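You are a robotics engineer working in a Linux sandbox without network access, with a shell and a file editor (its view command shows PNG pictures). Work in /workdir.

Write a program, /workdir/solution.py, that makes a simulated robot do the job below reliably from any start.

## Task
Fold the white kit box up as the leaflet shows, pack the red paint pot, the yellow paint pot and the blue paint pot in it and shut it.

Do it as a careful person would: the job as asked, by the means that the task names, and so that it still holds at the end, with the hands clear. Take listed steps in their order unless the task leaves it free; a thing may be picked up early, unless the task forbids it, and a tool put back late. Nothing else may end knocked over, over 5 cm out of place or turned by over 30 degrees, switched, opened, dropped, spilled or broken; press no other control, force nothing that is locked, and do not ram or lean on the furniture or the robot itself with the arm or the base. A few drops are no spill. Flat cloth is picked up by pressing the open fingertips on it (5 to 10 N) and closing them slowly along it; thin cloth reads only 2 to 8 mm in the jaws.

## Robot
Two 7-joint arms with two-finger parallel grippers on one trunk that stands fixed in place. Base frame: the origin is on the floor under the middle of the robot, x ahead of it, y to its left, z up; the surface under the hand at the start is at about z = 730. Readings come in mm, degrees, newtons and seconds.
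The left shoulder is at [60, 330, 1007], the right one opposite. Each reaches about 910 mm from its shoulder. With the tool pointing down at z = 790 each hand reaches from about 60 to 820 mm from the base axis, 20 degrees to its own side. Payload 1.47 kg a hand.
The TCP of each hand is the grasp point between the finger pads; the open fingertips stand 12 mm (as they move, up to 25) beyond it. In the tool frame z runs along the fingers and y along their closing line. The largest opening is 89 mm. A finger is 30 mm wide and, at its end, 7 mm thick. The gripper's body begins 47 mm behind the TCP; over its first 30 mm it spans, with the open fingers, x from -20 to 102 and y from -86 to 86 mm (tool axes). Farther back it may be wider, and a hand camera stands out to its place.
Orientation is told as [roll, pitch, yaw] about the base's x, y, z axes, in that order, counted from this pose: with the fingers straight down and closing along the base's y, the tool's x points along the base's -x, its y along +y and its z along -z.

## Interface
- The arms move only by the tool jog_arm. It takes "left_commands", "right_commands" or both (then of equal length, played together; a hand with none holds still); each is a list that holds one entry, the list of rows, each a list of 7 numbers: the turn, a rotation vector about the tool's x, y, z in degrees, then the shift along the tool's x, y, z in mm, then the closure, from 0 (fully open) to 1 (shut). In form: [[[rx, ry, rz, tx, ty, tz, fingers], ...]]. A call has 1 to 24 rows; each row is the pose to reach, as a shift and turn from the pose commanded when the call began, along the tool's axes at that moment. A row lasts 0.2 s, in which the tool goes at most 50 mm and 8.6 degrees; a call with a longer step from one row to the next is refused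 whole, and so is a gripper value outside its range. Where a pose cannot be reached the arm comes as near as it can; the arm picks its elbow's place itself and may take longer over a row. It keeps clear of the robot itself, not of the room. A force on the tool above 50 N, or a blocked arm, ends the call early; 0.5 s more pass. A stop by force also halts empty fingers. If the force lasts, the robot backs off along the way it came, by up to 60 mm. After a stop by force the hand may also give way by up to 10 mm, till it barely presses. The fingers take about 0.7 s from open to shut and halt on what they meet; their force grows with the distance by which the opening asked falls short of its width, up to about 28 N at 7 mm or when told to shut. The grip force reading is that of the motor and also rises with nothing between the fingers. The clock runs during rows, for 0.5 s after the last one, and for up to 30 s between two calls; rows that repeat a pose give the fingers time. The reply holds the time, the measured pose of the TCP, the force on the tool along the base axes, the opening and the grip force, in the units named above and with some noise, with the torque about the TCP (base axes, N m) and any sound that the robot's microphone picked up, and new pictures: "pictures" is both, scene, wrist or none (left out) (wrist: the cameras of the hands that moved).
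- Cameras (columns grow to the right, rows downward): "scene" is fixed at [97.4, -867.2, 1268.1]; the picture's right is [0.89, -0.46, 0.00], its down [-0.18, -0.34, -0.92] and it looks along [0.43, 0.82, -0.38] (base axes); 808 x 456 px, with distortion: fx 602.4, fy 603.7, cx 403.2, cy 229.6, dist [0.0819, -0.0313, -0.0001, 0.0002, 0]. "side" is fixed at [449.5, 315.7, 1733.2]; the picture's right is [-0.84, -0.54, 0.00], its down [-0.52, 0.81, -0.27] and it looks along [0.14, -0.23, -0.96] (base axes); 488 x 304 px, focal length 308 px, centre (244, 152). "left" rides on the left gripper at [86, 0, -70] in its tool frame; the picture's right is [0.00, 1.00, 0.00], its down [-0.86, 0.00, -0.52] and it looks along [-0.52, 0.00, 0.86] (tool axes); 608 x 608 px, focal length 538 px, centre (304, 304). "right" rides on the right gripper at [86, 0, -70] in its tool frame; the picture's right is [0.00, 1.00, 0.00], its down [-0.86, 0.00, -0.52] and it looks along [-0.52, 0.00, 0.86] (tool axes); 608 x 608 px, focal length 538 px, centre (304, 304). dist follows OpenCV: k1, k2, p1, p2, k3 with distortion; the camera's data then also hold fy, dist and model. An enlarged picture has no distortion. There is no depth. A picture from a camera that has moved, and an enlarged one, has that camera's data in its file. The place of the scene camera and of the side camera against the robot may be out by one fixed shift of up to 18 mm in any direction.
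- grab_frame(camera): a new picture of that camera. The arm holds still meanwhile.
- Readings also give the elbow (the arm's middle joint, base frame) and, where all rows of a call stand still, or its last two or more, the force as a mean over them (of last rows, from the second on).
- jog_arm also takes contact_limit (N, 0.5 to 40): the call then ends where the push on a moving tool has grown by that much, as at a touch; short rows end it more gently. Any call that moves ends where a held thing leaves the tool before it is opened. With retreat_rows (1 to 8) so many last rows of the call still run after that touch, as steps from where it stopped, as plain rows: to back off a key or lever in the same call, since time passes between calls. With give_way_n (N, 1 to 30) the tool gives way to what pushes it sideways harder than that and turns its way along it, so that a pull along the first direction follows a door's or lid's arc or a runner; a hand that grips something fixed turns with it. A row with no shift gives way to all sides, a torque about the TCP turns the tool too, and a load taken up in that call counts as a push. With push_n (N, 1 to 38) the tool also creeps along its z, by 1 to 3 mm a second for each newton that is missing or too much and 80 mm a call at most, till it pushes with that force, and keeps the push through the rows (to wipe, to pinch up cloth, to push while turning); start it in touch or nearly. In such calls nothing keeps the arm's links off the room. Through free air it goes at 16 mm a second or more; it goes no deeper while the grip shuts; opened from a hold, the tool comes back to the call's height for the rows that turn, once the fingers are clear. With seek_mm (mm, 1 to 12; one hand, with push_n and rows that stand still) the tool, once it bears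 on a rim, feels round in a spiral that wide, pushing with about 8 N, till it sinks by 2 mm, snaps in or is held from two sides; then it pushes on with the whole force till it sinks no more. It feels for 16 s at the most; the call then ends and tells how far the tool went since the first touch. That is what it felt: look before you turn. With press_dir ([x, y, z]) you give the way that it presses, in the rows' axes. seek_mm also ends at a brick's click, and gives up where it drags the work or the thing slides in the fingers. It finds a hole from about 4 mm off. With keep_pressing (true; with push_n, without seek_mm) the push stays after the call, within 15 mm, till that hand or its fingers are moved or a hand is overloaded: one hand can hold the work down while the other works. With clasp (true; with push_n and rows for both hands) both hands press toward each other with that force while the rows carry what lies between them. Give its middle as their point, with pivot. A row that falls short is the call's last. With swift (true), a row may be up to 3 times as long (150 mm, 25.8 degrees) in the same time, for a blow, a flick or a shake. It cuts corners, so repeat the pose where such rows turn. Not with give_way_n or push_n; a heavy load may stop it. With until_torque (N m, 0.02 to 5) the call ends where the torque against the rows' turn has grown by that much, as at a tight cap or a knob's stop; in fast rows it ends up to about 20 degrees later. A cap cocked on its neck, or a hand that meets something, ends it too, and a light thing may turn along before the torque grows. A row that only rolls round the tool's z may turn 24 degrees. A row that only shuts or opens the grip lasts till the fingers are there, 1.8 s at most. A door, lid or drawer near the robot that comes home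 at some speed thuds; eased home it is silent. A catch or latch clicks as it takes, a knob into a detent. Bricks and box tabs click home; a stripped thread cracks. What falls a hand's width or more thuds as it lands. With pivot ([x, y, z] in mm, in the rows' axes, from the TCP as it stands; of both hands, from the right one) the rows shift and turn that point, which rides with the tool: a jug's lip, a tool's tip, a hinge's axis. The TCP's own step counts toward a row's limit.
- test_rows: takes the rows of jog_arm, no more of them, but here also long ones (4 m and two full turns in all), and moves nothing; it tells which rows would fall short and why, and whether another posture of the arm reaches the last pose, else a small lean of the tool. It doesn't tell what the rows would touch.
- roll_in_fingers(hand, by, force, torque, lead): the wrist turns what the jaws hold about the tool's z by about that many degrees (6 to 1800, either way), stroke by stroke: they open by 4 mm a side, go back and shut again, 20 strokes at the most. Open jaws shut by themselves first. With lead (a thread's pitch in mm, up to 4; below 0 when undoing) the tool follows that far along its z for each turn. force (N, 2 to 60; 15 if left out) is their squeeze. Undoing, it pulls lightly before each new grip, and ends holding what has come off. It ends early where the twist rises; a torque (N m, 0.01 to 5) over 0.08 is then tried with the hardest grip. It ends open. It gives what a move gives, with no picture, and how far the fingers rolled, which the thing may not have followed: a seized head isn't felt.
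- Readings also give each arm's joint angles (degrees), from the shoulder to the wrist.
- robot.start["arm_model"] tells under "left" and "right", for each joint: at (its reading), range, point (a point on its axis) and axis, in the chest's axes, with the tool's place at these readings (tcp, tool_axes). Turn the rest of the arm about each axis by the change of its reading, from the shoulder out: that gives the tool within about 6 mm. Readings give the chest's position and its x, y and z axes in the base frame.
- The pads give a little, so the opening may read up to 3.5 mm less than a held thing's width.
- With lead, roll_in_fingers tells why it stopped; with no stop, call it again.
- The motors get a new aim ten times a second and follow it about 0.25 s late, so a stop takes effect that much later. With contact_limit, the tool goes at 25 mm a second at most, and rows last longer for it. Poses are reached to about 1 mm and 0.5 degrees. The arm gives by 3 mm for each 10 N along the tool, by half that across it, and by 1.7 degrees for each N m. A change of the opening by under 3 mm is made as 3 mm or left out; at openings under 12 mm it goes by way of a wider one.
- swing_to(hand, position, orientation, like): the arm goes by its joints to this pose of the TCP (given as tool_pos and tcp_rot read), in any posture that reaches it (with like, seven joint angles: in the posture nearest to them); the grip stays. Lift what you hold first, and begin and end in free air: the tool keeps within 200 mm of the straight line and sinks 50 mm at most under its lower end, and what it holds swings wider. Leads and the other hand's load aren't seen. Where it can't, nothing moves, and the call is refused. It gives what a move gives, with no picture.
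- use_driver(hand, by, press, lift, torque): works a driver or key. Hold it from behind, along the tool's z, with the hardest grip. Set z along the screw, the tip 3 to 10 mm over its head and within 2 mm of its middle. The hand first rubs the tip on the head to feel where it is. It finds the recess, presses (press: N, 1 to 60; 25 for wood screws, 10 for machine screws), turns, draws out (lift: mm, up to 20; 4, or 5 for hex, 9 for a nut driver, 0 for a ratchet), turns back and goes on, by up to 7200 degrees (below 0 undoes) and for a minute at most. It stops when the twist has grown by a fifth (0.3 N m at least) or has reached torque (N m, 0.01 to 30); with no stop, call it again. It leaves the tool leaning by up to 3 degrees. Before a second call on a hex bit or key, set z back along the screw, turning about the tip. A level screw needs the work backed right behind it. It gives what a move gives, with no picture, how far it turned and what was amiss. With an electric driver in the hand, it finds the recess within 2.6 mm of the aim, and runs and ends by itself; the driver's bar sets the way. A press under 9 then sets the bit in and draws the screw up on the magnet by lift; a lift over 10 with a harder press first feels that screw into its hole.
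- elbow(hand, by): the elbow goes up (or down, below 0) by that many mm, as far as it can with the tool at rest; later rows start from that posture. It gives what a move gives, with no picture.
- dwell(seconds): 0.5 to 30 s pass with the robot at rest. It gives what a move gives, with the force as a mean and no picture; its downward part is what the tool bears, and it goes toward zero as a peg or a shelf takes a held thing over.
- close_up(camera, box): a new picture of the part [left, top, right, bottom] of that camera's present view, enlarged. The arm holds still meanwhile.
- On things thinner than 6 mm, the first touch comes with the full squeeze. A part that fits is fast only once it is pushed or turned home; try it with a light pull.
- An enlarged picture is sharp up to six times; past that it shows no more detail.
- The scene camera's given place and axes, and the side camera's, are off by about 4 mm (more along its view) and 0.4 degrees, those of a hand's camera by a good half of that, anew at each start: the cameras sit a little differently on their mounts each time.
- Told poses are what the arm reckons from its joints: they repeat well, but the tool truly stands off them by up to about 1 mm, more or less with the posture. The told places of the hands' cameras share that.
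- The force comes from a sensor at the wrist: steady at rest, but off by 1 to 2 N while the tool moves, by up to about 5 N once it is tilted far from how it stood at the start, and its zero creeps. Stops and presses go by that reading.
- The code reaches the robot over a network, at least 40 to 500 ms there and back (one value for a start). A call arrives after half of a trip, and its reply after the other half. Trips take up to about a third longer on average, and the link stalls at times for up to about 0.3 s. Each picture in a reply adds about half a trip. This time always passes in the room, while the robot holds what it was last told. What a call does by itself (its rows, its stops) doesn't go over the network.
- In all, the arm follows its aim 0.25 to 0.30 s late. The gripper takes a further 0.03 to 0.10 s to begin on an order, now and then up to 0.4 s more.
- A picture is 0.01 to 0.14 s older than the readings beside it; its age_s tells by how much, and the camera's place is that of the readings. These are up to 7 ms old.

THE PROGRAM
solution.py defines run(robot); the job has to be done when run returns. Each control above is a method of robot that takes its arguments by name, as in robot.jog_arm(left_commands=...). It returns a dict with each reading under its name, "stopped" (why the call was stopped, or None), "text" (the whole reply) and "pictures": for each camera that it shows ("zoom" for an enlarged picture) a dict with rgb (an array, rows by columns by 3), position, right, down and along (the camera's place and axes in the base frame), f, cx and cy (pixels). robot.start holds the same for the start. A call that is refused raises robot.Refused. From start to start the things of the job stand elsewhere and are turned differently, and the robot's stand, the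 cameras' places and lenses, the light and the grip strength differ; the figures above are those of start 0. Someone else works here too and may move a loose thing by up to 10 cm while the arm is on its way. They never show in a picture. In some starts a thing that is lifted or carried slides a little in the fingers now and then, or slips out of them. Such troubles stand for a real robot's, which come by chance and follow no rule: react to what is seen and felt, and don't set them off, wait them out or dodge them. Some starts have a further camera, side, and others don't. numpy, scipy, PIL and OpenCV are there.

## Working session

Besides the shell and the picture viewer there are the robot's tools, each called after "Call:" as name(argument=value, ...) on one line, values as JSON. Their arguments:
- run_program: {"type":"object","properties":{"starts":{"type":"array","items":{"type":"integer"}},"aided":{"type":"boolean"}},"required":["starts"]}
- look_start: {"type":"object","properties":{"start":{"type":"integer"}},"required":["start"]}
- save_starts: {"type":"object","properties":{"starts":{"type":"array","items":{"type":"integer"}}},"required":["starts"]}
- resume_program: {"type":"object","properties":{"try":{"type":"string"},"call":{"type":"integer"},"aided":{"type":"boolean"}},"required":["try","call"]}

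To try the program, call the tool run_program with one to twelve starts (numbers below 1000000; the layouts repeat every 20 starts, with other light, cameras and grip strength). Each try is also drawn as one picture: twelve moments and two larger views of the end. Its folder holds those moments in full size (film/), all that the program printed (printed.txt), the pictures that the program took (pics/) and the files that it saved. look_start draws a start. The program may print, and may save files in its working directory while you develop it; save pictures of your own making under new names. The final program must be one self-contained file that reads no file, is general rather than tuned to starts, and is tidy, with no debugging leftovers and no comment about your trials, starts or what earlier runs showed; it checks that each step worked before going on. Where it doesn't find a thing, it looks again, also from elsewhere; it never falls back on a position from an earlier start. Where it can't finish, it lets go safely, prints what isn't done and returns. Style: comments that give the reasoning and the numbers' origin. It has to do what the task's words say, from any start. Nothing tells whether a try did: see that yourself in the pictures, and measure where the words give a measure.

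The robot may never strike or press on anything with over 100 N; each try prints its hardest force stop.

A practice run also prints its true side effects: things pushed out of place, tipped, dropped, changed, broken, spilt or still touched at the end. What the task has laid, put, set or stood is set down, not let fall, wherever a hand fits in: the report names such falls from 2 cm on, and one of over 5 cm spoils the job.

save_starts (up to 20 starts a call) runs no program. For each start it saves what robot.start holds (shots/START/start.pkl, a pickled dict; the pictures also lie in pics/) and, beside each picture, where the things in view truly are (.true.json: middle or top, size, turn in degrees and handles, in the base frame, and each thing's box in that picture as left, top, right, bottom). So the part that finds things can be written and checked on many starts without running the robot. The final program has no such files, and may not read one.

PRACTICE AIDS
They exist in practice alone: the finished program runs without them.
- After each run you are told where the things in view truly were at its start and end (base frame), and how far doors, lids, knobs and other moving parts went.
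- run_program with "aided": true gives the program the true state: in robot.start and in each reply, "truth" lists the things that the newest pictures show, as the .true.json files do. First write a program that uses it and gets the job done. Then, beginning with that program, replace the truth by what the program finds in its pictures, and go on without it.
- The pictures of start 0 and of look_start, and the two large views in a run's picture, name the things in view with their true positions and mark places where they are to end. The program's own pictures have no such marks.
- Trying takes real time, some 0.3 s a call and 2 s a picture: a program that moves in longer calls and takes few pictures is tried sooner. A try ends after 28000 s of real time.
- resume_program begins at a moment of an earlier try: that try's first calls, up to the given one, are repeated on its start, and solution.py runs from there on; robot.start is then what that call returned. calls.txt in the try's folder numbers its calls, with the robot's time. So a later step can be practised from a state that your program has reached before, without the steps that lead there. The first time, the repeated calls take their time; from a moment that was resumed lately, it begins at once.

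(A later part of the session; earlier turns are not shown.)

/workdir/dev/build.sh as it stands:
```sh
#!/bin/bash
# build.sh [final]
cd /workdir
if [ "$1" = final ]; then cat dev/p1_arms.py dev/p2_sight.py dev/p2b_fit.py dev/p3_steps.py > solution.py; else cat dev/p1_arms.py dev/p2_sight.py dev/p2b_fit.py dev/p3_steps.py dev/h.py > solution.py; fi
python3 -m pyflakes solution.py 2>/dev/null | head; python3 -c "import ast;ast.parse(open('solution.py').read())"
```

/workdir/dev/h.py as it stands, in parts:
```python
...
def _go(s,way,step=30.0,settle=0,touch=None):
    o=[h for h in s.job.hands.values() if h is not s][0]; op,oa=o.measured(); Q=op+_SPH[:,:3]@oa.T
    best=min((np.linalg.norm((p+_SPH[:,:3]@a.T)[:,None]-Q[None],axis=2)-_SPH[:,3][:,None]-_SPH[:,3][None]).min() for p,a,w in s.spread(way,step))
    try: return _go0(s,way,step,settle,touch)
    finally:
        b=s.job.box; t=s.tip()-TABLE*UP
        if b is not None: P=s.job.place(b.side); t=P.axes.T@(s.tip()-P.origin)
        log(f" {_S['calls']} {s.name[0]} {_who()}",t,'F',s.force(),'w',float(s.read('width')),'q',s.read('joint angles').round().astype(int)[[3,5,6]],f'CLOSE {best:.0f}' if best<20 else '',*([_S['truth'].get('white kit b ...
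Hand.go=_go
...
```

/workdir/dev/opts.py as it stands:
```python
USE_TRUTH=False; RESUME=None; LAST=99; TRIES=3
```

```bash
cd /workdir; cat dev/p2_sight.py dev/p2b_fit.py; cat dev/sum.sh
```

```text
# ---------------------------------------------------------------------------------------- the box

# The blank as measured in pictures, from the middle of its base: u across, v toward the lid.
CARD = 2.7
SIDE_U, WALL_V, EAR_V = 96.5, 86.5, 83.2        # creases of the sides, of the two walls, of the ears
WALL_HIGH, WALL_TOP, INNER_WALL = 53.1, 7.0, 51.4
WING_U, LID_LONG = 91.9, 163.7
LID_V = WALL_V + WALL_HIGH
FLAP_V = LID_V + LID_LONG
SIGNS = {"near": -1, "far": 1}                  # along u, as the robot sees the box


def blank_panels():
    """name: (parent, a point on its crease, the way it points when flat, its flat outline)."""
    def across(half, v, to_half, to_v):
        return [(half, v), (to_half, to_v), (-to_half, to_v), (-half, v)]

    top_v, inner_v = -LID_V, -LID_V - WALL_TOP
    edge_v = inner_v - INNER_WALL
    panels = {
        "base": (None, (0, 0), (0, 1), across(SIDE_U, -WALL_V, SIDE_U, WALL_V)),
        "front wall": ("base", (0, -WALL_V), (0, -1), across(97, -WALL_V, 97, top_v)),
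        "wall top": ("front wall", (0, top_v), (0, -1), across(95, top_v, 93, inner_v)),
        "inner wall": ("wall top", (0, inner_v), (0, -1), across(93, inner_v, 90, edge_v)),
        "back wall": ("base", (0, WALL_V), (0, 1), across(96, WALL_V, 96, LID_V)),
        "lid": ("back wall", (0, LID_V), (0, 1), across(WING_U, LID_V, WING_U, FLAP_V)),
        "flap": ("lid", (0, FLAP_V), (0, 1), across(86.5, FLAP_V, 75, 349)),
    }
    ear = np.array([(99.5, EAR_V), (147.5, EAR_V), (147.5, 124), (137.3, 143.5), (99.5, 143.5)])
    wing = np.array([(WING_U, 146.5), (100.7, 148.7), (109, 153.7), (118, 163.3), (127.3, 177.7),
                     (136.5, 195.3), (136.5, 279.5), (WING_U, 297.3)])
    side = np.array([(SIDE_U, -EAR_V), (149.5, -EAR_V), (149.5, EAR_V), (SIDE_U, EAR_V)])
    tab = np.array([(35, edge_v), (70, edge_v), (68, -201), (37, -201)])
    for which, sign in SIGNS.items():
        panels[f"{which} side"] = ("base", (sign * SIDE_U, 0), (sign, 0), side * [sign, 1])
        panels[f"{which} back ear"] = (f"{which} side", (0, EAR_V), (0, 1), ear * [sign, 1])
        panels[f"{which} front ear"] = (f"{which} side", (0, -EAR_V), (0, -1), ear * [sign, -1])
        panels[f"{which} wing"] = ("lid", (sign * WING_U, 0), (sign, 0), wing * [sign, 1])
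        panels[f"{which} tab"] = ("inner wall", (0, edge_v), (0, -1), tab * [sign, 1])
    return panels


PANELS = blank_panels()


class Box:
    """Where the box stands and how far each crease is folded. The lid lies toward y * side."""

    def __init__(self, centre, yaw, side, angles=None):
        self.centre, self.yaw, self.side = np.array(centre, float), float(yaw), side
        self.angles = dict(angles or dict.fromkeys(PANELS, 0.0))

    def moved(self, centre, yaw):
        return Box(centre, yaw, self.side, self.angles)

    def bent(self, angles):
        return Box(self.centre, self.yaw, self.side, {**self.angles, **angles})

    def points(self, flat):
        """Points (u, v) of the box's frame on the table."""
        flat = np.asarray(flat, float) * [1, self.side]
        return np.c_[self.centre + flat @ turn(UP, self.yaw)[:2, :2].T, np.full(len(flat), TABLE)]

    def local(self, point):
        return (point[:2] - self.centre) @ turn(UP, self.yaw)[:2, :2] * [1, self.side]

    def slabs(self):
        """Each panel's corners in space: those of its lower face, then those of its upper."""
        frames = {None: (turn(UP, self.yaw) @ np.diag([1.0, self.side, 1.0]), np.append(self.centre, TABLE))}
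        slabs = []
        for name, (parent, crease, out, outline) in PANELS.items():
            rotation, offset = frames[parent]
            fold, pivot = turn((out[1], -out[0], 0), self.angles[name]), np.append(crease, CARD / 2)
            frames[name] = rotation, offset = rotation @ fold, offset + rotation @ (pivot - fold @ pivot)
            slabs.append(np.array([[(u, v, z) for u, v in outline] for z in (0.0, CARD)]) @ rotation.T + offset)
        return slabs

    def distance(self, other):
        """How far the box has gone, a degree counting as 3 mm: that is what it moves the flaps."""
        return np.linalg.norm(self.centre - other.centre) + 3.0 * abs(self.yaw - other.yaw)


# ------------------------------------------------------------------------------------------- sight

CELL = 3.0                                      # the plan of the table: rows run along x, columns along y
PLAN = np.stack(np.meshgrid(np.arange(150.0, 990.0, CELL), np.arange(-570.0, 750.0, CELL), TABLE,
                            indexing="ij"), axis=-1)[:, :, 0]
POT_RADIUS, POT_HIGH = 23.0, 29.0
POTS = ("red", "yellow", "blue")
# Balls (x, y, z, radius in tool axes) that cover a hand from its palm to its wrist, and its camera.
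HAND_BALLS = [(0, 28, -45, 36), (0, -28, -45, 36), (0, 0, -80, 58), (-10, 0, -115, 58), (0, 0, -160, 60),
              (0, 0, -205, 62), (0, 0, -250, 70), (92, 0, -80, 38), (70, 0, -110, 26), (48, 0, -130, 26)]
ARM_RADIUS = 85.0                               # covers the forearm and the upper arm


def cells(points):
    """Column and row on the plan."""
    return ((np.asarray(points)[..., :2] - PLAN[0, 0, :2]) / CELL)[..., ::-1]


def fill(shape, outlines):
    """A mask of the convex hulls of these sets of (column, row)."""
    mask = np.zeros(shape, np.uint8)
    for outline in outlines:
        cv2.fillConvexPoly(mask, cv2.convexHull(np.round(outline * 16).astype(np.int32)), 1, shift=4)
    return mask


def clearance(free):
    """For each cell of the plan, how far it is from the nearest that is not free."""
    return CELL * cv2.distanceTransform(free.astype(np.uint8), cv2.DIST_L2, 5)


class Picture:
    """What a hand's camera sees now, and which pixels the robot itself hides."""

    def __init__(self, hand):
        data = hand.job.robot.grab_frame(camera=hand.name)["pictures"][hand.name]
        self.hand, self.rgb = hand, np.asarray(data["rgb"], np.float32)
        self.position = np.array(data["position"], float)
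        self.axes = np.array([data["right"], data["down"], data["along"]], float)
        self.focal, self.middle = data["f"], np.array([data["cx"], data["cy"]]) - 0.5
        rays = self.rays(np.mgrid[1.5:self.rgb.shape[1]:4, 1.5:self.rgb.shape[0]:4].T, self.axes)
        rays /= np.linalg.norm(rays, axis=2, keepdims=True)
        centres, radii = (np.array(values) for values in zip(*self.robot_balls()))
        centres -= self.position
        hidden = rays @ centres.T > np.sqrt(np.maximum((centres ** 2).sum(1) - radii ** 2, 1.0))
        self.seen = np.kron(~hidden.any(axis=2), np.ones((4, 4))).astype(np.uint8)

    def robot_balls(self):
        for hand in self.hand.job.hands.values():
            tcp, axes = hand.measured()
            half, length = hand.read("width") / 2, tip_length(hand.read("width"))
            balls = [(x, sign * (half + y), length - z, radius) for sign in (1, -1) for x in (9, -9)
                     for y, z, radius in ((3, 5, 10), (5, 18, 12), (6, 32, 13), (12, 48, 18))]
            if hand is not self.hand:
                balls += HAND_BALLS + [(0, sign * (half + 28), length - 66, 26) for sign in (1, -1)]
                joints = hand.links()[0]
                for a, b in ((joints[1], joints[3]), (joints[3], joints[5])):
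                    yield from ((point, ARM_RADIUS) for point in np.linspace(a, b, 8))
            yield from ((tcp + axes @ ball[:3], ball[3]) for ball in balls)

    def lens(self, mount=None):
        """The camera's place and axes, put right for its error on the mount."""
        mount = self.hand.mount if mount is None else mount
        return self.position + mount[:3] @ self.axes, Rotation.from_rotvec(mount[3:], degrees=True).as_matrix() @ self.axes

    def project(self, points, mount=None):
        position, axes = self.lens(mount)
        local = (points - position) @ axes.T
        return self.middle + self.focal * local[..., :2] / np.maximum(local[..., 2:], 1.0)

    def rays(self, pixels, axes):
        return (np.asarray(pixels) - self.middle) / self.focal @ axes[:2] + axes[2]

    def on_level(self, pixels, height):
        """Where the rays through these pixels meet that height."""
        position, axes = self.lens()
        rays = self.rays(pixels, axes)
        return position + rays * (height - position[2]) / rays[..., 2:]

    def sample(self, image, pixels):
        """The image's values at these pixels (an array of rows); 0 outside it."""
        return cv2.remap(image, pixels.astype(np.float32), None, cv2.INTER_LINEAR)

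    def table_top(self):
        """Where the green top shows. All else is grey or white, whatever the colour cast."""
        red, green, blue = cv2.split(cv2.GaussianBlur(self.rgb, (0, 0), 2.0) + 10.0)
        greenness = np.clip(128.0 + 200.0 * np.log(green / red), 0, 255).astype(np.uint8)
        limit, _ = cv2.threshold(greenness[self.seen > 0], 0, 1, cv2.THRESH_OTSU)
        return ((greenness > limit) & (blue < 1.3 * green) & (self.seen > 0)).astype(np.uint8)

    def pots(self):
        """The pots in view, by their lids: discs of a strong colour and of the right size."""
        red, green, blue = cv2.split(cv2.GaussianBlur(self.rgb, (0, 0), 1.0) + 8.0)
        lids = {"red": (red > 1.6 * green) & (red > 1.4 * blue) & (green < 1.35 * blue),
                "yellow": (red > 1.6 * blue) & (green > 1.55 * blue) & (red < 1.5 * green) & (green > 90),
                "blue": (blue > 1.4 * green) & (blue > 1.8 * red)}
        found = {}
        for colour, mask in lids.items():
            mask = cv2.morphologyEx(mask.astype(np.uint8), cv2.MORPH_OPEN, np.ones((5, 5), np.uint8))
            for outline in cv2.findContours(mask, cv2.RETR_EXTERNAL, cv2.CHAIN_APPROX_NONE)[0]:
                # The lid's coloured rim shows too, so its outline is taken 3 mm under the top.
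                rim = self.on_level(outline[:, 0], TABLE + POT_HIGH - 3.0)[:, :2].astype(np.float32)
                centre, radius = cv2.minEnclosingCircle(rim)
                if 0.85 < radius / POT_RADIUS < 1.3 and cv2.contourArea(rim) > 0.72 * np.pi * radius ** 2:
                    found[colour] = np.append(centre, TABLE)
        return found


class TableTop:
    """The bare part of the table, its near edge, and how far back the leaflet leaves it free."""

    def __init__(self, pictures, box, pots):
        bare = np.max([picture.sample(picture.table_top(), picture.project(PLAN)) for picture in pictures], axis=0)
        bare = cv2.morphologyEx(bare, cv2.MORPH_OPEN, np.ones((3, 3), np.uint8))
        rows = np.flatnonzero(bare.sum(axis=1) * CELL > 200.0)
        if not len(rows):
            raise Trouble("the table is not to be seen")
        self.edge = PLAN[rows[0], 0, 0] - CELL
        bare |= fill(bare.shape, [cells(slab.reshape(-1, 3)) for slab in box.slabs()])
        for pot in pots.values():
            cv2.circle(bare, np.round(cells(pot)).astype(int).tolist(), int(45.0 / CELL), 1, -1)
        bare[:rows[0]] = 0
        self.bare = cv2.morphologyEx(bare, cv2.MORPH_CLOSE, np.ones((7, 7), np.uint8))    # flecks of paint
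        # The leaflet stands more than 250 mm from the edge, and hides the table behind it.
        blocked = np.cumsum((self.bare == 0) & (PLAN[..., 0] > self.edge + 250.0), axis=0) > 0
        self.before_leaflet = (clearance(~blocked) > 12.0).astype(np.float32)
        # The hands work behind the box from y = 150 to 330.
        lane = self.bare[rows[0] + int(200.0 / CELL):, (PLAN[0, :, 1] > 150.0) & (PLAN[0, :, 1] < 330.0)]
        self.back = PLAN[rows[0], 0, 0] + 200.0 + CELL * np.cumprod(lane.mean(axis=1) > 0.9).sum()



# ------------------------------------------------------------------- fitting the model to a picture

def cut_edges(name):
    """The pairs of corners of a panel between which it is cut, not creased."""
    outline = np.array(PANELS[name][3], float)
    creases = [(at, out) for panel, (parent, at, out, _) in PANELS.items() if parent and name in (panel, parent)]
    pairs = [(k, (k + 1) % len(outline)) for k in range(len(outline))]
    return [pair for pair in pairs if all(np.abs((outline[list(pair)] - at) @ out).max() > 0.1 for at, out in creases)]


CUT_EDGES = [cut_edges(name) for name in PANELS]
# How far a crease can stand folded: these panels then meet others, and the rest spring back from more.
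MOST = {**dict.fromkeys(PANELS, 124.0), "front wall": 92.0, "wall top": 92.0, "back wall": 92.0, "lid": 96.0}


def corners(box):
    return np.concatenate([slab.reshape(-1, 3) for slab in box.slabs()])


class Clues:
    """The card in one picture: it is far brighter in red than the table, and its cut edges are brown."""

    def __init__(self, picture):
        self.picture = picture
        red, green, blue = cv2.split(cv2.GaussianBlur(picture.rgb, (0, 0), 0.9) + 6.0)
        table = picture.table_top()
        bright = red / np.median(red[table > 0])                # table 1, floor 1.2, shaded card 1.5, card 2.3
        self.white = bright + np.log(red / green)               # in deep shade, only its hue tells the card
        warmth = np.log(red / blue)
        brown = np.clip(warmth - np.median(warmth[bright > np.percentile(bright, 95)]), 0.0, 0.5)
        self.rim = cv2.morphologyEx(brown, cv2.MORPH_TOPHAT, np.ones((11, 11), np.uint8))
        # From -1 (surely not card) to 1; 0 where the robot hides the view or white may be the leaflet.
        self.card = (np.clip((bright - 1.35) / 0.25, -1.0, 1.0) * (1 - table) - table) * picture.seen
        if picture.hand.job.table:
            spots = picture.on_level(np.mgrid[:red.shape[1], :red.shape[0]].T, TABLE)
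            self.card = np.minimum(self.card, picture.sample(picture.hand.job.table.before_leaflet, cells(spots)))

    def cover(self, box):
        return fill(self.card.shape, [self.picture.project(slab.reshape(-1, 3)) for slab in box.slabs()])

    def hidden(self, box, spots):
        """Which of these points lie behind a panel."""
        pixels, hidden = self.picture.project(spots)[None], np.zeros(len(spots), bool)
        for slab in box.slabs():
            face, normal = slab.mean(axis=0), (slab[1, 0] - slab[0, 0]) / CARD
            behind = (spots - face[0]) @ normal * np.sign((self.picture.position - face[0]) @ normal) < -CARD / 2
            if behind.any():
                hidden |= behind & (self.picture.sample(fill(self.card.shape, [self.picture.project(face)]), pixels)[0] > 0)
        return hidden

    def traces(self, box):
        """Points 6 px apart on the box's outline and on the cut edges that the camera can see.

        Returns each as weights of the model's corners, its normal in the picture, and whether it
        lies on a cut edge."""
        points = corners(box)
        pixels, one = self.picture.project(points), np.eye(len(points))
        lines, first = [], 0
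        for slab, cuts in zip(box.slabs(), CUT_EDGES):
            count, middle, facing = slab.shape[1], slab.mean(axis=(0, 1)), []
            for a, b in cuts:
                spot = slab[:, [a, b]].mean(axis=(0, 1))
                out, sight = np.cross(slab[0, b] - slab[0, a], slab[1, a] - slab[0, a]), self.picture.position - spot
                if np.sign(out @ (spot - middle)) * out @ sight > 0.5 * np.linalg.norm(out) * np.linalg.norm(sight):
                    facing.append({a, b})
                    lines.append((*((one[first + k] + one[first + count + k]) / 2 for k in (a, b)), True))
            hull = cv2.convexHull(pixels[first:first + 2 * count].astype(np.float32), returnPoints=False)[:, 0]
            lines += [(one[first + a], one[first + b], False) for a, b in zip(hull, np.roll(hull, -1))
                      if {a % count, b % count} not in facing]
            first += 2 * count
        weights, normals, on_cut = [], [], []
        for start, end, cut in lines:
            run = (end - start) @ pixels
            length = np.linalg.norm(run)
            for share in np.arange(4.0, min(length, 900.0) - 3.0, 6.0) / length:
                weights.append(start + share * (end - start))
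                normals.append([run[1] / length, -run[0] / length])
                on_cut.append(cut)
        weights, normals, on_cut = np.array(weights), np.array(normals), np.array(on_cut)
        across = self.picture.project(weights @ points)[:, None] + normals[:, None] * np.array([[-5.0], [3.0], [7.0]])
        covered = np.where(on_cut, self.hidden(box, weights @ points),
                           self.picture.sample(self.cover(box), across)[:, 1:].any(axis=1))
        keep = self.picture.sample(self.picture.seen, across).all(axis=1) & ~covered
        return weights[keep], normals[keep], on_cut[keep]

    def match(self, box, reach):
        """The traces, and the pixel within `reach` along the normal where each really is (or NaN)."""
        weights, normals, on_cut = self.traces(box)
        if len(weights) < 10:
            return weights, normals, np.full(normals.shape, np.nan)
        pixels = self.picture.project(weights @ corners(box))
        steps = np.arange(-reach, reach + 0.1, 0.25)

        def profile(image, shift):
            return np.mean([self.picture.sample(image, (pixels + along * normals[:, ::-1] * [1, -1])[:, None]
                                                + normals[:, None] * (steps + shift)[:, None])
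                            for along in (-2.0, 0.0, 2.0)], axis=0)

        # Strength 1 is a fifth of a clean edge's drop in brightness, or a third of a cut edge's brown.
        strength = np.where(on_cut[:, None], (profile(self.rim, -1.0) + profile(self.rim, 1.0)) / 0.2,
                            (profile(self.white, -1.5) - profile(self.white, 1.5)) / 0.2)
        best = (strength * (1.0 - 0.3 * (steps / (reach + 4.0)) ** 2)).argmax(axis=1)
        found = (strength.max(axis=1) > 1.0) & (best > 0) & (best < len(steps) - 1)
        return weights, normals, pixels + normals * np.where(found, steps[best], np.nan)[:, None]

    def agreement(self, box):
        """The share of the traces that show where they should, in the worse of the two directions."""
        weights, normals, found = self.match(box, 4.0)
        near = np.linalg.norm(found - self.picture.project(weights @ corners(box)), axis=1) < 2.2
        return ((normals[near] ** 2).sum(axis=0) / ((normals ** 2).sum(axis=0) + 4.0)).min()

    def score(self, box):
        """How much card the model covers, plus the brown on its cut edges (6 by 8 px a point)."""
        weights, _, on_cut = self.traces(box)
        rim = self.picture.sample(cv2.dilate(self.rim, np.ones((5, 5), np.uint8)),
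                                  self.picture.project(weights @ corners(box))[None])[0] if len(weights) else on_cut
        return (self.card * self.cover(box)).sum() + 48.0 * np.clip(rim[on_cut] / 0.2 - 0.3, None, 1.0).sum()


def refine(views, box, bent=(), hands=()):
    """Least squares on the box's place, the angles in `bent` and these hands' camera mounts."""
    start = np.r_[box.centre, box.yaw, [box.angles[name] for name in bent], np.ravel([hand.mount for hand in hands])]
    # A mount is true to about 2.5 mm and 0.25 degrees; the other bounds only steady what is not seen.
    prior = np.r_[start[:3 + len(bent)], np.zeros(6 * len(hands))]
    spread = np.r_[20.0, 20.0, 10.0, [12.0] * len(bent), np.tile([2.5] * 3 + [0.25] * 3, len(hands))] / 3.0

    def model(values):
        for hand, mount in zip(hands, values[3 + len(bent):].reshape(-1, 6)):
            hand.mount = mount
        return box.moved(values[:2], values[2]).bent(dict(zip(bent, values[3:])))

    def misses(values, matches):
        points = corners(model(values))
        return np.concatenate([((view.picture.project(weights @ points) - found) * normals).sum(axis=1)
                               for view, (weights, normals, found) in zip(views, matches)])

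    values = start
    for reach in (16.0, 12.0, 8.0, 5.0, 4.0):
        matches = [view.match(model(values), reach) for view in views]
        for _ in range(3):
            miss = misses(values, matches)
            slopes = np.array([(misses(values + step, matches) - miss) / 0.05 for step in 0.05 * np.eye(len(values))]).T
            slopes, miss = slopes[np.isfinite(miss)], miss[np.isfinite(miss)]
            weighted = slopes.T / (1.0 + (4.0 * miss / reach) ** 2)         # Cauchy weights, against strays
            values = values - np.linalg.solve(weighted @ slopes + np.diag(spread ** -2),
                                              weighted @ miss + (values - prior) / spread ** 2)
            values[3:3 + len(bent)] = np.clip(values[3:3 + len(bent)], 0.0, [MOST[name] for name in bent])
    return model(values)


def search(views, box, yaws):
    """Slide the box's outline over the plan at each of these yaws; returns (score, box) of the best.

    Card inside the outline counts for it and card just outside against it, so the leaflet's wide
    white face scores nothing."""
    card = np.clip(sum(view.picture.sample(view.card, view.picture.project(PLAN)) for view in views), -1.0, 1.0)
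    results = []
    for yaw in yaws:
        turned = box.moved(box.centre, yaw)
        shadows = [views[0].picture.on_level(views[0].picture.project(slab.reshape(-1, 3)), TABLE) for slab in turned.slabs()]
        outline = fill((281, 281), [cells(shadow) - cells(turned.centre) + 140.0 for shadow in shadows]).astype(np.float32)
        scores = cv2.filter2D(card, -1, outline - cv2.GaussianBlur(outline, (0, 0), 15.0 / CELL), borderType=cv2.BORDER_CONSTANT)
        results.append((scores.max(), turned.moved(PLAN[np.unravel_index(scores.argmax(), scores.shape)][:2], yaw)))
    return max(results, key=lambda result: result[0])


def find_blank(pictures):
    """The flat blank, whichever way its lid lies, or None.

    Each picture is fitted by itself: until their mounts are known, two cameras may differ by 10 mm."""
    views = [Clues(picture) for picture in pictures]
    _, box = max((search(views, Box((500.0, 150.0), 0.0, side), np.arange(-87.0, 90.0, 3.0)) for side in (1, -1)),
                 key=lambda result: result[0])
    view, box = max(((view, refine([view], box)) for view in views), key=lambda fit: fit[0].agreement(fit[1]))
    return box if view.agreement(box) > 0.4 else None


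def fit_mounts(pictures, box):
    views = [Clues(picture) for picture in pictures]
    box = refine(views, box, hands=list({picture.hand: None for picture in pictures}))
    if sorted(view.agreement(box) for view in views)[1] < 0.6:
        raise Trouble("the pictures of the blank do not agree")
    return box


def fit_box(picture, before, unsure):
    """The box near where it was, or else anywhere in the picture; None if the model fits nowhere.

    `unsure` has the creases to be measured, each with the angle that is expected of it."""
    view, box = Clues(picture), before.bent(unsure)
    for moved in (False, True):
        if moved:
            box = search([view], box, box.yaw + np.arange(-36.0, 37.0, 3.0))[1]
        fit = refine([view], box)
        fit = max(fit, fit.bent(before.angles), key=view.score)
        for name in unsure:
            best = max((fit.bent({name: angle}) for angle in np.arange(0.0, MOST[name], 3.0)), key=view.score)
            if view.score(best) > view.score(fit) + 100.0:      # a hidden panel is left as it is
                fit = best
        fit = refine([view], fit, list(unsure))
        if view.agreement(fit) > 0.6:
            return fit
    return None

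#!/bin/bash
# sum.sh run-number [tail lines on failure]: one block per start
for d in /workdir/runs/$1_start*; do echo "== $(basename $d)"; grep -E "TROUBLE|FAILED|DONE|NOTE|CLOSE|MISFIT|NONE" $d/log.txt | cut -c1-${3:-150} | tail -${4:-12}; if ! grep -q DONE $d/log.txt; then tail -${2:-8} $d/log.txt | cut -c1-150; else grep -E "LOOK|TRUE" $d/log.txt | tail -2; fi; done; date +%H:%M
```

```bash
cd /workdir; echo "USE_TRUTH=False; RESUME=None; LAST=8; TRIES=3" > dev/opts.py; sed -i "s/or '_front' in _who()/or '_front' in _who() or 'go_under' in _who()/" dev/h.py; dev/build.sh
```

```text
(no output)
```

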